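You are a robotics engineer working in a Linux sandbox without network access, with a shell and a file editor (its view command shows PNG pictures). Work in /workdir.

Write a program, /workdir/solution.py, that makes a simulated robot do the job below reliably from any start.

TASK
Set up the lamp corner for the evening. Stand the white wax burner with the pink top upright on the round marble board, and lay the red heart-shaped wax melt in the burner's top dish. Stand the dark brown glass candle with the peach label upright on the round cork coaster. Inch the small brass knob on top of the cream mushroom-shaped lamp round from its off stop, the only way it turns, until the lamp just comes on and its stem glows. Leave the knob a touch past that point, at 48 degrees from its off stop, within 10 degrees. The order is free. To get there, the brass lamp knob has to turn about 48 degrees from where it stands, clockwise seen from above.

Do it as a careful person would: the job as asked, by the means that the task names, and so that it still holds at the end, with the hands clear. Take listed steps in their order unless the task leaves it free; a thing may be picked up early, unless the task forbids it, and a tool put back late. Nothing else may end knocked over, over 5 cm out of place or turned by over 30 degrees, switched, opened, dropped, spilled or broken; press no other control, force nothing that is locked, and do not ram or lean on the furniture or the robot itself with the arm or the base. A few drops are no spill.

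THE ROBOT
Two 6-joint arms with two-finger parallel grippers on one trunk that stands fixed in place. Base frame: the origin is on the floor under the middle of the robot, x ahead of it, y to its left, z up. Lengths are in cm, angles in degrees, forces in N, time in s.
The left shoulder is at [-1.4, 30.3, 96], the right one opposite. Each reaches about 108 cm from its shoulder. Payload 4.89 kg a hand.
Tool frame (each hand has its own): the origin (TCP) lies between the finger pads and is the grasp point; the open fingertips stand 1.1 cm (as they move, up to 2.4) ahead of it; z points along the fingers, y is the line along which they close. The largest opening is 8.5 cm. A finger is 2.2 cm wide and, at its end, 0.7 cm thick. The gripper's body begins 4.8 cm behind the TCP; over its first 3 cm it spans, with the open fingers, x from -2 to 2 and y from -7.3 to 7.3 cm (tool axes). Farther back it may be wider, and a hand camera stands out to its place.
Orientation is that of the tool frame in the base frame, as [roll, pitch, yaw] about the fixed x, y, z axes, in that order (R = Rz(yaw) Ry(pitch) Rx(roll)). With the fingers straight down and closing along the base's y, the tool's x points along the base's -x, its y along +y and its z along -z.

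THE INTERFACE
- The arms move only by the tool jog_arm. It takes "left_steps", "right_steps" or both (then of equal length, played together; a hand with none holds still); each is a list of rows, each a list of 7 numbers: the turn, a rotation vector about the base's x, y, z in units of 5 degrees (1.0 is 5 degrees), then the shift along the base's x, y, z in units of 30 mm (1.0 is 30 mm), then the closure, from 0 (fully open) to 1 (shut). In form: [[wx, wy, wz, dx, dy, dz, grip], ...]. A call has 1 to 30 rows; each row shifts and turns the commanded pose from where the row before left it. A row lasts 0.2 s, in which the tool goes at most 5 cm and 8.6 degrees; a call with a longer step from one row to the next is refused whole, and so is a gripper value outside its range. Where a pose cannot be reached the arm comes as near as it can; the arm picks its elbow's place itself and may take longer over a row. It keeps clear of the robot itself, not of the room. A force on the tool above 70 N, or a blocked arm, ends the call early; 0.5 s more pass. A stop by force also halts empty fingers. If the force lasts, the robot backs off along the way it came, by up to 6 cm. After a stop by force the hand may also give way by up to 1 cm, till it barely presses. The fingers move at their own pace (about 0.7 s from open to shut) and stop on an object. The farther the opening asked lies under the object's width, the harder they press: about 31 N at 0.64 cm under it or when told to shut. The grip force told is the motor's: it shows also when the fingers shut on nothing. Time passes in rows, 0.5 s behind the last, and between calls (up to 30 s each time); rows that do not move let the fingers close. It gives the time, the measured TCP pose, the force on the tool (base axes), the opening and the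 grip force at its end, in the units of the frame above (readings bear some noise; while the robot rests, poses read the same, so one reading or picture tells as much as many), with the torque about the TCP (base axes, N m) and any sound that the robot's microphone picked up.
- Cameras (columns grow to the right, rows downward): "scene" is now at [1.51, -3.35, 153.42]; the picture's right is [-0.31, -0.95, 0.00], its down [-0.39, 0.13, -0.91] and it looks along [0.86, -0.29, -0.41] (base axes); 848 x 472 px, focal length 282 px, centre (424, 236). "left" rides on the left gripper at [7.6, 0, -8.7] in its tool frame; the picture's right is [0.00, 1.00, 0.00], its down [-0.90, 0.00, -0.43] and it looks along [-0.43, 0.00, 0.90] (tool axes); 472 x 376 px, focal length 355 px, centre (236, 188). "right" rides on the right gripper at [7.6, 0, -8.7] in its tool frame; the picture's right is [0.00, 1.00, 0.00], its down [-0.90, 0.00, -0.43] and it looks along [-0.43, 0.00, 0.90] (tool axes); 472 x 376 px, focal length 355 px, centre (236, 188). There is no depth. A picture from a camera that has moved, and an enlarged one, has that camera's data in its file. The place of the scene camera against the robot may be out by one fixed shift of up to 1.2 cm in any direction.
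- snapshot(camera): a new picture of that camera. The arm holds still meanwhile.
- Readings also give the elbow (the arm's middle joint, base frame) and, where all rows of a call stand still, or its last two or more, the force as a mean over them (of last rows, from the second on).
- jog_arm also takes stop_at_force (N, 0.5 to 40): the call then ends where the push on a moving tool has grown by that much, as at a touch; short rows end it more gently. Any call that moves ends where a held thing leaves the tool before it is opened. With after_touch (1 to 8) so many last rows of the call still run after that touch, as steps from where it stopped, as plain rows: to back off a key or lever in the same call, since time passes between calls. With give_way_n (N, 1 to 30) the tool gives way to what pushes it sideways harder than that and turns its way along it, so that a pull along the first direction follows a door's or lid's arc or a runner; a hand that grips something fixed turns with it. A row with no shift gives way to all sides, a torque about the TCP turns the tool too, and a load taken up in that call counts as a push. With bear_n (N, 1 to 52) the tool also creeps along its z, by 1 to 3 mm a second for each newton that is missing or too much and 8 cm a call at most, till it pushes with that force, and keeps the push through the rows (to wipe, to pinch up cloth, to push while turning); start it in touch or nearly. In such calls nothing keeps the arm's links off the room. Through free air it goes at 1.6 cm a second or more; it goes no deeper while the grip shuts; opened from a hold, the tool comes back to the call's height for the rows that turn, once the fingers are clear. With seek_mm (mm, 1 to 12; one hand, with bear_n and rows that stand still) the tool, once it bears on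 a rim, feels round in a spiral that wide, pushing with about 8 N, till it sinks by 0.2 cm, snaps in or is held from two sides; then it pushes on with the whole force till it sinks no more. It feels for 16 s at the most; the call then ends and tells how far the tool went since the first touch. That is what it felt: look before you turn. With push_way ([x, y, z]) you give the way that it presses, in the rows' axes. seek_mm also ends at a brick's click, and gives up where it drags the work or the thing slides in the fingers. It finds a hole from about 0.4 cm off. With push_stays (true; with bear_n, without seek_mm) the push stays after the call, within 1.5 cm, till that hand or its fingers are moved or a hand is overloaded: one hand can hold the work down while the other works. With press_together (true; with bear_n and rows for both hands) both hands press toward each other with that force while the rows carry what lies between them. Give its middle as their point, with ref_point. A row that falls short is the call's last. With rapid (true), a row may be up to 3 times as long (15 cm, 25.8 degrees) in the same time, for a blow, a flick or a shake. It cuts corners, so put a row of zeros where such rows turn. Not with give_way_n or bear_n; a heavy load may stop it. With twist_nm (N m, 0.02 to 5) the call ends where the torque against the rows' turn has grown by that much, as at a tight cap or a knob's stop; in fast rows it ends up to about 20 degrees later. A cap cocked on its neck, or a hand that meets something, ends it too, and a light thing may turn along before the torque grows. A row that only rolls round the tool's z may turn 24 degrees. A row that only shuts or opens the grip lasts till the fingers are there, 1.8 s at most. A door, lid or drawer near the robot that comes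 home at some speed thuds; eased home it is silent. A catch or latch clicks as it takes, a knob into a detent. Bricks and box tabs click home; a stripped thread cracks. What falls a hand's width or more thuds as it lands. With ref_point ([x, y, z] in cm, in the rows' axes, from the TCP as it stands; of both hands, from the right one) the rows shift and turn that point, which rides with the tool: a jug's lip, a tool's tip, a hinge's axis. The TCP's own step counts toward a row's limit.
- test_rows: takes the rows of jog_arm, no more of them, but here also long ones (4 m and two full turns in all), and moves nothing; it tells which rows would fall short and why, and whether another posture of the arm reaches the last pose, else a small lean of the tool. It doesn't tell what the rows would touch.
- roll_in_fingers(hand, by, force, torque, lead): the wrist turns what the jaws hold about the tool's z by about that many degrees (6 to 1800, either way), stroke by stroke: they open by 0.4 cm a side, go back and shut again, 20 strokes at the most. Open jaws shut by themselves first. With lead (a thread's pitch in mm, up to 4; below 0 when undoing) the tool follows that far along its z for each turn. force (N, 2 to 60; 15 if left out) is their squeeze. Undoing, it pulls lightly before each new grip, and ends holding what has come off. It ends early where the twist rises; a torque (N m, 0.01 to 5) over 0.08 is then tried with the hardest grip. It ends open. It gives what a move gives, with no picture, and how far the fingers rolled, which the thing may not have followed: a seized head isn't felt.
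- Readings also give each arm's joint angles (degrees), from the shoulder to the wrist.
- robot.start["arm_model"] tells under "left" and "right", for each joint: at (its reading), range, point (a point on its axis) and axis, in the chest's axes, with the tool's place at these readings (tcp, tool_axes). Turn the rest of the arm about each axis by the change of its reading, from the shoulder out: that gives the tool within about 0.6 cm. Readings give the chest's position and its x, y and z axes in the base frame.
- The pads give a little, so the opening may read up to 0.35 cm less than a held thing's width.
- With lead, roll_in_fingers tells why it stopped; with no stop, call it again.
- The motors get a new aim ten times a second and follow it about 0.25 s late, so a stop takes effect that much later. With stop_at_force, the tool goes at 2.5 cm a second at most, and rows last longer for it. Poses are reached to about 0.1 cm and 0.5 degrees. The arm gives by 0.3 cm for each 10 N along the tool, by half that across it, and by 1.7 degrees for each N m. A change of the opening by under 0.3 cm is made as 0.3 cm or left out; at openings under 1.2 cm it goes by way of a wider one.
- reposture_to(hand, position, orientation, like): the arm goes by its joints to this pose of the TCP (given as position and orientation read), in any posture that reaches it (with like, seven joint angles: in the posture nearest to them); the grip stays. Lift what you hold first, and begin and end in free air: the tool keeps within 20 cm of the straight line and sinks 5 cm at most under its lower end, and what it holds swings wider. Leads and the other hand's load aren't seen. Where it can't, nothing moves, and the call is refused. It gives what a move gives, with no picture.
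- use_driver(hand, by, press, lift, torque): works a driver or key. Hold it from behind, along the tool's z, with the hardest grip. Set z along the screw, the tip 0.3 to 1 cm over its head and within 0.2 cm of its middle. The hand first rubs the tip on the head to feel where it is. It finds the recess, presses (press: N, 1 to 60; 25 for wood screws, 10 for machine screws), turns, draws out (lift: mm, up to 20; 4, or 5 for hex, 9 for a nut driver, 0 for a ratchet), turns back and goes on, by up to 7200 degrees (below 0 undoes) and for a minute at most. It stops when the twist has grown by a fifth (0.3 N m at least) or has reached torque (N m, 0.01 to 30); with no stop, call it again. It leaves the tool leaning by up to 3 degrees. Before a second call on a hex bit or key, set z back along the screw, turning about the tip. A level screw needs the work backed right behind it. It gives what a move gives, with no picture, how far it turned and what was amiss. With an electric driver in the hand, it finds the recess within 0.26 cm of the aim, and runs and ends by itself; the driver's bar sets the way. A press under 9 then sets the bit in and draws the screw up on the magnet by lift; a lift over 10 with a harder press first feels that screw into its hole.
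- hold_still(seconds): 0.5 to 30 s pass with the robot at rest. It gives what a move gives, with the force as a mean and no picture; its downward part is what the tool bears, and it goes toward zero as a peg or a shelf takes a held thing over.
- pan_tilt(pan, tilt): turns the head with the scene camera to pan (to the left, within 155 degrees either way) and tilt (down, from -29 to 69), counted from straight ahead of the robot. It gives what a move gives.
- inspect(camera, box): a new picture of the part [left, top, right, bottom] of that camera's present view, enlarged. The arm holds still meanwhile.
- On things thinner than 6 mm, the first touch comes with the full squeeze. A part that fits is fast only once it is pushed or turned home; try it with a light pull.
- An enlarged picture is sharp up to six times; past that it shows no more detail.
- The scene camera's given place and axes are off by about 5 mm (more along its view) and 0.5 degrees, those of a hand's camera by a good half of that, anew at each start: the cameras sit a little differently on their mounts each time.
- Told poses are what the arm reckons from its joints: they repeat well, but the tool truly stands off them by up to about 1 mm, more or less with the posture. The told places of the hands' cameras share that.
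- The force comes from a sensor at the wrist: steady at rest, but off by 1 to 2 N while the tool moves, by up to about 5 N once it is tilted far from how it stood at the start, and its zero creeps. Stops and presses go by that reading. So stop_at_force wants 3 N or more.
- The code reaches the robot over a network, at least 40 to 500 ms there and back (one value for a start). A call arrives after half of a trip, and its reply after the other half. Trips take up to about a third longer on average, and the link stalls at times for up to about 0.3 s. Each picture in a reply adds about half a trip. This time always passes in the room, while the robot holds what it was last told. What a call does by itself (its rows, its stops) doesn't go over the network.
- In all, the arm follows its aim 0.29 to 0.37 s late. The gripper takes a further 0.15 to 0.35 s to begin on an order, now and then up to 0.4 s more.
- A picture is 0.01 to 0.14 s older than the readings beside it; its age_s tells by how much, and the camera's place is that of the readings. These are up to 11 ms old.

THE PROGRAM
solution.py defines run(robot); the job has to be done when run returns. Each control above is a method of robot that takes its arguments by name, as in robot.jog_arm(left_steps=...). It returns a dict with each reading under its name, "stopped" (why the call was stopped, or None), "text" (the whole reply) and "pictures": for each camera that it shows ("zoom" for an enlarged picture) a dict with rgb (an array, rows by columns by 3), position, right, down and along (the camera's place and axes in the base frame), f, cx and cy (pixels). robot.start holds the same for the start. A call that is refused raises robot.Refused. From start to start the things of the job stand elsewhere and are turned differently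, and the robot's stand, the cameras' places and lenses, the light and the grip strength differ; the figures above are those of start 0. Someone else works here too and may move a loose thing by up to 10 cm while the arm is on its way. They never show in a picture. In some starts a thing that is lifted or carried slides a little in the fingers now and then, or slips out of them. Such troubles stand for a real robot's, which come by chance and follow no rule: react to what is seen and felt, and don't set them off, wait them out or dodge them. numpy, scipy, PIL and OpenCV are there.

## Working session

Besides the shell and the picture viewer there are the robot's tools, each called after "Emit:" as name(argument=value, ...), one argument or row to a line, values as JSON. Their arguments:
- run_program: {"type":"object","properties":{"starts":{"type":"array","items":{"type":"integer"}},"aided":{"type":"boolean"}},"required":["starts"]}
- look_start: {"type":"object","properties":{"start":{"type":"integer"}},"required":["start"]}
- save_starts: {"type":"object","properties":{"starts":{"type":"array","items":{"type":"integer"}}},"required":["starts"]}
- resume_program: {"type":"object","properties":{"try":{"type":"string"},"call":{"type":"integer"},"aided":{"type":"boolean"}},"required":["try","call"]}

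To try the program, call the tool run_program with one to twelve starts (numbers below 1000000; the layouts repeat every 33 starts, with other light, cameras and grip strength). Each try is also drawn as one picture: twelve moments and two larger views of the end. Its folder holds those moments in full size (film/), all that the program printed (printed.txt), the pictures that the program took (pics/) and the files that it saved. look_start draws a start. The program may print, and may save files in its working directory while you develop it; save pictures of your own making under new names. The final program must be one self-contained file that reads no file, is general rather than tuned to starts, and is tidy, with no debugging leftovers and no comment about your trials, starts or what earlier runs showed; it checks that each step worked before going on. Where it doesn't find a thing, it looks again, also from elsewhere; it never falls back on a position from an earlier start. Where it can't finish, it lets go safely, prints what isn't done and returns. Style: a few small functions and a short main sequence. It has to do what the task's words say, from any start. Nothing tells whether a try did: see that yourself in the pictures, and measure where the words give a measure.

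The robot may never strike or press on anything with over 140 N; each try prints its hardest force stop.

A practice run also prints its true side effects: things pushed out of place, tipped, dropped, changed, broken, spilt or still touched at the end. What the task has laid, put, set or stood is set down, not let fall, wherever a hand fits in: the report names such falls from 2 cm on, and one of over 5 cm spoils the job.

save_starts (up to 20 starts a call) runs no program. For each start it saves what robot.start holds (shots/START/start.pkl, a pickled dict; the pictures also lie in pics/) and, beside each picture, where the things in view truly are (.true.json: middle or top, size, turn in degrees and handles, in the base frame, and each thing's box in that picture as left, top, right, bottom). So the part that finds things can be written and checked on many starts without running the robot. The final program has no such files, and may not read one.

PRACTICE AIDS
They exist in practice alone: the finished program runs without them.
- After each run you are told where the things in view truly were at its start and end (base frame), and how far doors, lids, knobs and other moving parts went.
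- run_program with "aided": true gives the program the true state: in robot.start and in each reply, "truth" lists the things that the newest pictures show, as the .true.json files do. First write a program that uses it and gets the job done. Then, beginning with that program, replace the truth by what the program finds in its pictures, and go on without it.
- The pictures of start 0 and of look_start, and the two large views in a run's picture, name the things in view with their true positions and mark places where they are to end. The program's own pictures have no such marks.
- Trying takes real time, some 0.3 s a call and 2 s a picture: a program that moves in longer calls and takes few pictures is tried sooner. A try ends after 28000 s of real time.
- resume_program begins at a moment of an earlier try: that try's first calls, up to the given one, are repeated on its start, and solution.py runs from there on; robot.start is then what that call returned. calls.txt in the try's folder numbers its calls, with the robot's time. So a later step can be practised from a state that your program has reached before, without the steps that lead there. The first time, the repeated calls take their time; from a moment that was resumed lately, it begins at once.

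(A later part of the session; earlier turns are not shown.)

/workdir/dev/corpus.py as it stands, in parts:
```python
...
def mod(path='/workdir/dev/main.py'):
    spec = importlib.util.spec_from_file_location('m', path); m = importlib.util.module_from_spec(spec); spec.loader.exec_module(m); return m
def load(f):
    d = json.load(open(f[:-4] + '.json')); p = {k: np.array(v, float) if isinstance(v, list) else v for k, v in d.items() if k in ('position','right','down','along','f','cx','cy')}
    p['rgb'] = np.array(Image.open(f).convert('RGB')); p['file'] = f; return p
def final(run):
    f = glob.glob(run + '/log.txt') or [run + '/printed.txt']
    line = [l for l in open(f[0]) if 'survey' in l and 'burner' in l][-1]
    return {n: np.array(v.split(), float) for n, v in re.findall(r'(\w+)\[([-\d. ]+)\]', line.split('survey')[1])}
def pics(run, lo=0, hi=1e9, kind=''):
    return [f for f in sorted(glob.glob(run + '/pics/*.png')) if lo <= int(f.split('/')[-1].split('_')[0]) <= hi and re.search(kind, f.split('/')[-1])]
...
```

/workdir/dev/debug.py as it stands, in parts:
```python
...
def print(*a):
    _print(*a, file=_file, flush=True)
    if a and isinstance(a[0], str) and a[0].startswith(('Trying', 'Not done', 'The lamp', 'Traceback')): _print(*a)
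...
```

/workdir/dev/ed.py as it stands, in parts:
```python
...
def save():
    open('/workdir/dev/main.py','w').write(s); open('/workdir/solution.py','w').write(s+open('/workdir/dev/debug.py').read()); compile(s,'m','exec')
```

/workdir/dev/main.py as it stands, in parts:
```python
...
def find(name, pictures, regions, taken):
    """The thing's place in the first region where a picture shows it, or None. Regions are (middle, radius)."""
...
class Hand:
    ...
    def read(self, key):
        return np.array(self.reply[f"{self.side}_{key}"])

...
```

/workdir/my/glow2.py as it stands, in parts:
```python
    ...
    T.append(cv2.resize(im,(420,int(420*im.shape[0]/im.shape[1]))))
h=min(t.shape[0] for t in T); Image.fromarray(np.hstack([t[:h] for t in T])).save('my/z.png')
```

Emit:
run_program(
  starts=[897125,306294,385429,246368,293064,241849,922475,157437,349102,547994,636303,694087],
)

```text
start 897125: the program ran to its end; ended at 363 s after 204 calls; force stops 0; side effects: none; picture: runs/018_start897125/film.png
truly, at the start (base frame, cm): wax burner middle [94.1, 1.4, 96.3], turned -136.0 degrees; marble board top [78.2, -42.5, 92.6], turned 180.0 degrees; wax melt middle [71.1, 0.5, 91.6], turned 160.0 degrees; wax burner dish top [94.1, 1.4, 99.4], turned -136.0 degrees; jar candle middle [77.8, 10.7, 94.6], turned 101.0 degrees; cork coaster middle [80.2, -4.4, 91.3], turned -95.0 degrees; brass lamp knob middle [104.3, -42.2, 122.2], turned to 0.0 degrees (shut 0.0, open 90.0)
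truly, at the end (base frame, cm): wax burner middle [74.9, -37.9, 97.9], turned -170.0 degrees; marble board top [78.2, -42.5, 92.6], turned 180.0 degrees; wax melt middle [75.1, -37.5, 101.6], turned 145.0 degrees; wax burner dish top [74.9, -37.9, 101.0], turned -170.0 degrees; jar candle middle [80.3, -4.4, 95.2], turned 93.0 degrees; cork coaster middle [80.2, -4.4, 91.3], turned -95.0 degrees; brass lamp knob middle [104.3, -42.2, 122.2], turned to 48.1 degrees (shut 0.0, open 90.0)
truly, parts that move: brass lamp knob turns from 0 (shut) to 90 (open) degrees: 0 at the start, 0 to 48.1 on the way, 48.1 at the end; speaker play button slides from 0 (shut) to 3 (open) mm: -0 at the start, -0 to -0 on the way, -0 at the end; volume down button slides from 0 (shut) to 3 (open) mm: -0 at the start, -0 to -0 on the way, -0 at the end; volume up button slides from 0 (shut) to 3 (open) mm: -0 at the start, -0 to -0 on the way, -0 at the end; pod lid turns from 0 (shut) to 95 (open) degrees: -0 at the start, -0 to -0 on the way, -0 at the end; long coffee button slides from 0 (shut) to 3 (open) mm: -0 at the start, -0 to -0 on the way, -0 at the end; coffee maker power button slides from 0 (shut) to 3 (open) mm: -0 at the start, -0 to -0 on the way, -0 at the end; top baking drawer slides from 0 (shut) to 390 (open) mm: 0 at the start, 0 to 0 on the way, 0 at the end
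Trying again: the candle is not where it was seen
The lamp corner is set up.

start 306294: the program ran to its end; ended at 322 s after 187 calls; force stops 0; side effects: none; picture: runs/018_start306294/film.png
truly, at the start (base frame, cm): wax burner middle [79.8, -18.6, 96.3], turned -21.0 degrees; marble board top [73.2, -47.5, 92.6], turned 180.0 degrees; wax melt middle [75.4, -9.6, 91.6], turned -180.0 degrees; wax burner dish top [79.8, -18.6, 99.4], turned -21.0 degrees; jar candle middle [60.2, -2.7, 94.6], turned -138.0 degrees; cork coaster middle [78.1, -0.2, 91.3], turned -53.0 degrees
truly, at the end (base frame, cm): wax burner middle [69.7, -42.9, 97.9], turned -37.0 degrees; marble board top [73.2, -47.5, 92.6], turned 180.0 degrees; wax melt middle [69.8, -42.7, 101.6], turned 154.0 degrees; wax burner dish top [69.7, -42.9, 101.0], turned -37.0 degrees; jar candle middle [78.2, -0.1, 95.2], turned -144.0 degrees; cork coaster middle [78.1, -0.2, 91.3], turned -53.0 degrees; brass lamp knob middle [99.3, -47.2, 122.2], turned to 46.5 degrees (shut 0.0, open 90.0)
truly, parts that move: brass lamp knob turns from 0 (shut) to 90 (open) degrees: 0 at the start, 0 to 46.5 on the way, 46.5 at the end; speaker play button slides from 0 (shut) to 3 (open) mm: -0 at the start, -0 to -0 on the way, -0 at the end; volume up button slides from 0 (shut) to 3 (open) mm: -0 at the start, -0 to -0 on the way, -0 at the end; pod lid turns from 0 (shut) to 95 (open) degrees: -0 at the start, -0 to -0 on the way, -0 at the end
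The lamp corner is set up.

start 385429: the program ran to its end; ended at 294 s after 188 calls; force stops 0; side effects: none; picture: runs/018_start385429/film.png
truly, at the start (base frame, cm): wax burner middle [65.1, 0.4, 96.3], turned -167.0 degrees; marble board top [73.2, -42.5, 92.6], turned 180.0 degrees; wax melt middle [67.6, -24.8, 91.6], turned -100.0 degrees; wax burner dish top [65.1, 0.4, 99.4], turned -167.0 degrees; jar candle middle [59.8, 10.6, 94.6], turned 104.0 degrees; cork coaster middle [80.1, 7.3, 91.3], turned -107.0 degrees
truly, at the end (base frame, cm): wax burner middle [69.5, -38.1, 97.9], turned 158.0 degrees; marble board top [73.2, -42.5, 92.6], turned 180.0 degrees; wax melt middle [69.1, -38.4, 101.6], turned -37.0 degrees; wax burner dish top [69.5, -38.1, 101.0], turned 158.0 degrees; jar candle middle [80.1, 7.2, 95.2], turned 109.0 degrees; cork coaster middle [80.1, 7.3, 91.3], turned -107.0 degrees; brass lamp knob middle [99.3, -42.2, 122.2], turned to 46.7 degrees (shut 0.0, open 90.0)
truly, parts that move: brass lamp knob turns from 0 (shut) to 90 (open) degrees: 0 at the start, 0 to 46.7 on the way, 46.7 at the end; speaker play button slides from 0 (shut) to 3 (open) mm: -0 at the start, -0 to -0 on the way, -0 at the end; volume up button slides from 0 (shut) to 3 (open) mm: -0 at the start, -0 to -0 on the way, -0 at the end; pod lid turns from 0 (shut) to 95 (open) degrees: -0 at the start, -0 to -0 on the way, -0 at the end; top baking drawer slides from 0 (shut) to 390 (open) mm: 0 at the start, 0 to 0 on the way, 0 at the end; left socket switch turns from -10 (shut) to 10 (open) degrees: 10 at the start, 10 to 10 on the way, 10 at the end
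The lamp corner is set up.

start 246368: the program ran to its end; ended at 327 s after 187 calls; force stops 0; side effects: none; picture: runs/018_start246368/film.png
truly, at the start (base frame, cm): wax burner middle [89.4, -14.1, 96.3], turned 121.0 degrees; marble board top [73.2, -47.5, 92.6], turned -180.0 degrees; wax melt middle [57.6, -5.7, 91.6], turned 116.0 degrees; wax burner dish top [89.4, -14.1, 99.4], turned 121.0 degrees; jar candle middle [60.0, -21.3, 94.6], turned -44.0 degrees; cork coaster middle [72.9, -12.4, 91.3], turned -87.0 degrees; brass lamp knob middle [99.3, -47.2, 122.2], turned to 0.0 degrees (shut 0.0, open 90.0)
truly, at the end (base frame, cm): wax burner middle [69.7, -43.3, 97.9], turned 106.0 degrees; marble board top [73.2, -47.5, 92.6], turned -180.0 degrees; wax melt middle [69.9, -43.4, 101.6], turned 79.0 degrees; wax burner dish top [69.7, -43.3, 101.0], turned 106.0 degrees; jar candle middle [73.0, -12.4, 95.2], turned -41.0 degrees; cork coaster middle [72.9, -12.4, 91.3], turned -87.0 degrees; brass lamp knob middle [99.3, -47.2, 122.2], turned to 47.4 degrees (shut 0.0, open 90.0)
truly, parts that move: brass lamp knob turns from 0 (shut) to 90 (open) degrees: 0 at the start, 0 to 47.4 on the way, 47.4 at the end; speaker play button slides from 0 (shut) to 3 (open) mm: -0 at the start, -0 to -0 on the way, -0 at the end; volume up button slides from 0 (shut) to 3 (open) mm: -0 at the start, -0 to -0 on the way, -0 at the end; pod lid turns from 0 (shut) to 95 (open) degrees: -0 at the start, -0 to -0 on the way, -0 at the end
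The lamp corner is set up.

start 293064: the program ran to its end; ended at 294 s after 185 calls; force stops 0; side effects: none; picture: runs/018_start293064/film.png
truly, at the start (base frame, cm): wax burner middle [87.1, -5.0, 96.3], turned 8.0 degrees; marble board top [73.2, -47.5, 92.6], turned -180.0 degrees; wax melt middle [68.8, -25.2, 91.6], turned 25.0 degrees; wax burner dish top [87.1, -5.0, 99.4], turned 8.0 degrees; jar candle middle [61.9, -7.3, 94.6], turned 115.0 degrees; cork coaster middle [72.5, -4.5, 91.3], turned 178.0 degrees; brass lamp knob middle [99.3, -47.2, 122.2], turned to 0.0 degrees (shut 0.0, open 90.0)
truly, at the end (base frame, cm): wax burner middle [69.5, -43.1, 97.9], turned -29.0 degrees; marble board top [73.2, -47.5, 92.6], turned -180.0 degrees; wax melt middle [69.5, -43.2, 101.6], turned 8.0 degrees; wax burner dish top [69.5, -43.1, 101.0], turned -29.0 degrees; jar candle middle [72.6, -4.6, 95.2], turned 112.0 degrees; cork coaster middle [72.5, -4.5, 91.3], turned 178.0 degrees; brass lamp knob middle [99.3, -47.2, 122.2], turned to 48.4 degrees (shut 0.0, open 90.0)
truly, parts that move: brass lamp knob turns from 0 (shut) to 90 (open) degrees: 0 at the start, 0 to 48.4 on the way, 48.4 at the end; speaker play button slides from 0 (shut) to 3 (open) mm: -0 at the start, -0 to -0 on the way, -0 at the end; volume up button slides from 0 (shut) to 3 (open) mm: -0 at the start, -0 to -0 on the way, -0 at the end; pod lid turns from 0 (shut) to 95 (open) degrees: -0 at the start, -0 to -0 on the way, -0 at the end
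The lamp corner is set up.

start 241849: the program ran to its end; ended at 288 s after 188 calls; force stops 0; side effects: none; picture: runs/018_start241849/film.png
truly, at the start (base frame, cm): wax burner middle [75.2, -7.3, 96.3], turned -92.0 degrees; marble board top [73.2, -42.5, 92.6], turned 180.0 degrees; wax melt middle [62.8, -15.0, 91.6], turned -170.0 degrees; wax burner dish top [75.2, -7.3, 99.4], turned -92.0 degrees; jar candle middle [79.7, 2.4, 94.6], turned -107.0 degrees; cork coaster middle [90.9, -15.5, 91.3], turned 82.0 degrees
truly, at the end (base frame, cm): wax burner middle [69.5, -38.2, 97.9], turned -112.0 degrees; marble board top [73.2, -42.5, 92.6], turned 180.0 degrees; wax melt middle [69.6, -38.1, 101.6], turned 169.0 degrees; wax burner dish top [69.5, -38.2, 101.0], turned -112.0 degrees; jar candle middle [91.0, -15.5, 95.2], turned -138.0 degrees; cork coaster middle [90.9, -15.5, 91.3], turned 82.0 degrees; brass lamp knob middle [99.3, -42.2, 122.2], turned to 48.7 degrees (shut 0.0, open 90.0)
truly, parts that move: brass lamp knob turns from 0 (shut) to 90 (open) degrees: 0 at the start, 0 to 48.7 on the way, 48.7 at the end; speaker play button slides from 0 (shut) to 3 (open) mm: -0 at the start, -0 to -0 on the way, -0 at the end; volume up button slides from 0 (shut) to 3 (open) mm: -0 at the start, -0 to -0 on the way, -0 at the end; pod lid turns from 0 (shut) to 95 (open) degrees: -0 at the start, -0 to -0 on the way, -0 at the end; left socket switch turns from -10 (shut) to 10 (open) degrees: 10 at the start, 10 to 10 on the way, 10 at the end
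The lamp corner is set up.

start 922475: the program ran to its end; ended at 365 s after 207 calls; force stops 0; side effects: none; picture: runs/018_start922475/film.png
truly, at the start (base frame, cm): wax burner middle [61.8, -23.8, 96.3], turned -21.0 degrees; marble board top [73.2, -47.5, 92.6], turned 180.0 degrees; wax melt middle [83.6, -18.2, 91.6], turned -111.0 degrees; wax burner dish top [61.8, -23.8, 99.4], turned -21.0 degrees; jar candle middle [59.9, 2.6, 94.6], turned -34.0 degrees; cork coaster middle [77.3, 5.9, 91.3], turned 165.0 degrees; brass lamp knob middle [99.3, -47.2, 122.2], turned to 0.0 degrees (shut 0.0, open 90.0)
truly, at the end (base frame, cm): wax burner middle [69.2, -43.3, 97.9], turned -38.0 degrees; marble board top [73.2, -47.5, 92.6], turned 180.0 degrees; wax melt middle [68.8, -43.0, 101.6], turned -142.0 degrees; wax burner dish top [69.2, -43.3, 101.0], turned -38.0 degrees; jar candle middle [77.5, 5.8, 95.2], turned -18.0 degrees; cork coaster middle [77.3, 5.9, 91.3], turned 165.0 degrees; brass lamp knob middle [99.3, -47.2, 122.2], turned to 47.5 degrees (shut 0.0, open 90.0)
truly, parts that move: brass lamp knob turns from 0 (shut) to 90 (open) degrees: 0 at the start, 0 to 47.5 on the way, 47.5 at the end; speaker play button slides from 0 (shut) to 3 (open) mm: -0 at the start, -0 to -0 on the way, -0 at the end; volume up button slides from 0 (shut) to 3 (open) mm: -0 at the start, -0 to -0 on the way, -0 at the end; pod lid turns from 0 (shut) to 95 (open) degrees: -0 at the start, -0 to -0 on the way, -0 at the end; top baking drawer slides from 0 (shut) to 390 (open) mm: 0 at the start, 0 to 0 on the way, 0 at the end
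Trying again: the candle has been moved
The lamp corner is set up.

start 157437: the program ran to its end; ended at 370 s after 194 calls; force stops 0; side effects: none; picture: runs/018_start157437/film.png
truly, at the start (base frame, cm): wax burner middle [82.7, -12.3, 96.3], turned 110.0 degrees; marble board top [73.2, -37.5, 92.6], turned 180.0 degrees; wax melt middle [62.8, -13.1, 91.6], turned -113.0 degrees; wax burner dish top [82.7, -12.3, 99.4], turned 110.0 degrees; jar candle middle [63.0, 6.3, 94.6], turned -29.0 degrees; cork coaster middle [91.3, 9.1, 91.3], turned 44.0 degrees; brass lamp knob middle [99.3, -37.2, 122.2], turned to 0.0 degrees (shut 0.0, open 90.0)
truly, at the end (base frame, cm): wax burner middle [69.5, -33.2, 97.9], turned 99.0 degrees; marble board top [73.2, -37.5, 92.6], turned 180.0 degrees; wax melt middle [69.3, -33.0, 101.6], turned -162.0 degrees; wax burner dish top [69.5, -33.2, 101.0], turned 99.0 degrees; jar candle middle [91.4, 9.1, 95.2], turned -18.0 degrees; cork coaster middle [91.3, 9.1, 91.3], turned 44.0 degrees; brass lamp knob middle [99.3, -37.2, 122.2], turned to 47.1 degrees (shut 0.0, open 90.0)
truly, parts that move: brass lamp knob turns from 0 (shut) to 90 (open) degrees: 0 at the start, 0 to 47.1 on the way, 47.1 at the end; speaker play button slides from 0 (shut) to 3 (open) mm: -0 at the start, -0 to -0 on the way, -0 at the end; volume down button slides from 0 (shut) to 3 (open) mm: -0 at the start, -0 to -0 on the way, -0 at the end; pod lid turns from 0 (shut) to 95 (open) degrees: -0 at the start, -0 to -0 on the way, -0 at the end; volume up button slides from 0 (shut) to 3 (open) mm: -0 at the start, -0 to -0 on the way, -0 at the end
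The lamp corner is set up.

start 349102: the program ran to its end; ended at 310 s after 186 calls; force stops 0; side effects: none; picture: runs/018_start349102/film.png
truly, at the start (base frame, cm): wax burner middle [89.7, -1.3, 96.3], turned -176.0 degrees; marble board top [73.2, -42.5, 92.6], turned 180.0 degrees; wax melt middle [58.6, -24.8, 91.6], turned 128.0 degrees; wax burner dish top [89.7, -1.3, 99.4], turned -176.0 degrees; jar candle middle [76.6, -14.7, 94.6], turned 159.0 degrees; cork coaster middle [65.2, -8.8, 91.3], turned 72.0 degrees; brass lamp knob middle [99.3, -42.2, 122.2], turned to 0.0 degrees (shut 0.0, open 90.0)
truly, at the end (base frame, cm): wax burner middle [69.6, -38.3, 97.9], turned 163.0 degrees; marble board top [73.2, -42.5, 92.6], turned 180.0 degrees; wax melt middle [69.7, -38.3, 101.6], turned 84.0 degrees; wax burner dish top [69.6, -38.3, 101.0], turned 163.0 degrees; jar candle middle [65.2, -8.8, 95.2], turned 168.0 degrees; cork coaster middle [65.2, -8.8, 91.3], turned 72.0 degrees; brass lamp knob middle [99.3, -42.2, 122.2], turned to 47.2 degrees (shut 0.0, open 90.0)
truly, parts that move: brass lamp knob turns from 0 (shut) to 90 (open) degrees: 0 at the start, 0 to 47.2 on the way, 47.2 at the end; speaker play button slides from 0 (shut) to 3 (open) mm: -0 at the start, -0 to -0 on the way, -0 at the end; volume up button slides from 0 (shut) to 3 (open) mm: -0 at the start, -0 to -0 on the way, -0 at the end; pod lid turns from 0 (shut) to 95 (open) degrees: -0 at the start, -0 to -0 on the way, -0 at the end; left socket switch turns from -10 (shut) to 10 (open) degrees: 10 at the start, 10 to 10 on the way, 10 at the end
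The lamp corner is set up.

start 547994: the program ran to its end; ended at 317 s after 186 calls; force stops 0; side effects: none; picture: runs/018_start547994/film.png
truly, at the start (base frame, cm): wax burner middle [89.4, -16.5, 96.3], turned -9.0 degrees; marble board top [73.2, -47.5, 92.6], turned -180.0 degrees; wax melt middle [75.4, -16.7, 91.6], turned 143.0 degrees; wax burner dish top [89.4, -16.5, 99.4], turned -9.0 degrees; jar candle middle [63.9, -18.1, 94.6], turned -56.0 degrees; cork coaster middle [72.8, -7.4, 91.3], turned -90.0 degrees; brass lamp knob middle [99.3, -47.2, 122.2], turned to 0.0 degrees (shut 0.0, open 90.0)
truly, at the end (base frame, cm): wax burner middle [69.8, -43.3, 97.9], turned -23.0 degrees; marble board top [73.2, -47.5, 92.6], turned -180.0 degrees; wax melt middle [69.9, -43.4, 101.6], turned 76.0 degrees; wax burner dish top [69.8, -43.3, 101.0], turned -23.0 degrees; jar candle middle [72.9, -7.3, 95.2], turned -51.0 degrees; cork coaster middle [72.8, -7.4, 91.3], turned -90.0 degrees; brass lamp knob middle [99.3, -47.2, 122.2], turned to 47.8 degrees (shut 0.0, open 90.0)
truly, parts that move: brass lamp knob turns from 0 (shut) to 90 (open) degrees: 0 at the start, 0 to 48 on the way, 47.8 at the end; speaker play button slides from 0 (shut) to 3 (open) mm: -0 at the start, -0 to -0 on the way, -0 at the end; volume up button slides from 0 (shut) to 3 (open) mm: -0 at the start, -0 to -0 on the way, -0 at the end
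The lamp corner is set up.

start 636303: the program ran to its end; ended at 321 s after 194 calls; force stops 0; side effects: none; picture: runs/018_start636303/film.png
truly, at the start (base frame, cm): wax burner middle [77.7, 5.1, 96.3], turned 16.0 degrees; marble board top [73.2, -37.5, 92.6], turned 180.0 degrees; wax melt middle [72.1, -18.1, 91.6], turned -173.0 degrees; wax burner dish top [77.7, 5.1, 99.4], turned 16.0 degrees; jar candle middle [63.8, 3.9, 94.6], turned -52.0 degrees; cork coaster middle [99.9, 0.3, 91.3], turned -46.0 degrees; brass lamp knob middle [99.3, -37.2, 122.2], turned to 0.0 degrees (shut 0.0, open 90.0)
truly, at the end (base frame, cm): wax burner middle [69.3, -33.1, 97.9], turned -23.0 degrees; marble board top [73.2, -37.5, 92.6], turned 180.0 degrees; wax melt middle [69.6, -32.8, 101.6], turned 142.0 degrees; wax burner dish top [69.3, -33.1, 101.0], turned -23.0 degrees; jar candle middle [100.1, 0.2, 95.2], turned -82.0 degrees; cork coaster middle [99.9, 0.3, 91.3], turned -46.0 degrees; brass lamp knob middle [99.3, -37.2, 122.2], turned to 47.4 degrees (shut 0.0, open 90.0)
truly, parts that move: brass lamp knob turns from 0 (shut) to 90 (open) degrees: 0 at the start, 0 to 47.4 on the way, 47.4 at the end; speaker play button slides from 0 (shut) to 3 (open) mm: -0 at the start, -0 to -0 on the way, -0 at the end; volume down button slides from 0 (shut) to 3 (open) mm: -0 at the start, -0 to -0 on the way, -0 at the end; pod lid turns from 0 (shut) to 95 (open) degrees: -0 at the start, -0 to -0 on the way, -0 at the end; volume up button slides from 0 (shut) to 3 (open) mm: -0 at the start, -0 to -0 on the way, -0 at the end
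The lamp corner is set up.

start 694087: the program ran to its end; ended at 378 s after 215 calls; force stops 0; side effects: none; picture: runs/018_start694087/film.png
truly, at the start (base frame, cm): wax burner middle [76.0, -4.2, 96.3], turned -92.0 degrees; marble board top [73.2, -47.5, 92.6], turned 180.0 degrees; wax melt middle [63.3, -23.9, 91.6], turned -61.0 degrees; wax burner dish top [76.0, -4.2, 99.4], turned -92.0 degrees; jar candle middle [63.7, 5.6, 94.6], turned 90.0 degrees; cork coaster middle [98.2, 2.4, 91.3], turned -19.0 degrees; brass lamp knob middle [99.3, -47.2, 122.2], turned to 0.0 degrees (shut 0.0, open 90.0)
truly, at the end (base frame, cm): wax burner middle [69.4, -43.1, 97.9], turned -136.0 degrees; marble board top [73.2, -47.5, 92.6], turned 180.0 degrees; wax melt middle [69.2, -43.2, 101.6], turned -80.0 degrees; wax burner dish top [69.4, -43.1, 101.0], turned -136.0 degrees; jar candle middle [98.0, 2.4, 95.2], turned 103.0 degrees; cork coaster middle [98.2, 2.4, 91.3], turned -19.0 degrees; brass lamp knob middle [99.3, -47.2, 122.2], turned to 46.9 degrees (shut 0.0, open 90.0)
truly, parts that move: brass lamp knob turns from 0 (shut) to 90 (open) degrees: 0 at the start, 0 to 46.9 on the way, 46.9 at the end; speaker play button slides from 0 (shut) to 3 (open) mm: -0 at the start, -0 to -0 on the way, -0 at the end; volume up button slides from 0 (shut) to 3 (open) mm: -0 at the start, -0 to -0 on the way, -0 at the end; pod lid turns from 0 (shut) to 95 (open) degrees: -0 at the start, -0 to -0 on the way, -0 at the end; top baking drawer slides from 0 (shut) to 390 (open) mm: 0 at the start, 0 to 0 on the way, 0 at the end; long coffee button slides from 0 (shut) to 3 (open) mm: -0 at the start, -0 to -0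 on the way, -0 at the end
Trying again: the candle is not where it was seen
The lamp corner is set up.
```

```bash
cd /workdir && cat > my/ends.py <<'E'
import sys; sys.path.insert(0,'dev')
from corpus import *
import cv2
m=mod(); T=[]
for run in sorted(glob.glob(sys.argv[1])):
    zs=pics(run,1,kind='zoom')
    im=np.array(Image.open(zs[-1]).convert('RGB')); im=cv2.resize(im,(400,225)); cv2.putText(im,run[14:],(4,16),0,.5,(0,255,0),1); T.append(im)
    if 'candle' in open(run+'/printed.txt').read():
        out=[]
        for i in range(3,min(len(zs),24),3):
            p=m.find('candle',[load(f) for f in zs[i:i+3]],[(m.WORK_MIDDLE,57)],[]); out.append(None if p is None else p[:2].round().tolist())
        print(run,out)
while len(T)%4: T.append(0*T[0])
Image.fromarray(np.vstack([np.hstack(T[i:i+4]) for i in range(0,len(T),4)])).save('my/z.png')
E
python3 my/ends.py 'runs/018_*'
```

```text
runs/018_start694087 [[65.0, 5.0], [65.0, 5.0], [65.0, 5.0], [65.0, 5.0], [65.0, 5.0], [63.0, -3.0], [102.0, 2.0]]
runs/018_start897125 [[78.0, 11.0], [78.0, 11.0], [78.0, 11.0], [78.0, 11.0], [78.0, 11.0], [72.0, 6.0], [81.0, -5.0]]
runs/018_start922475 [[60.0, 3.0], [60.0, 3.0], [60.0, 3.0], [60.0, 3.0], [60.0, 3.0], [63.0, -4.0], [78.0, 6.0]]
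```

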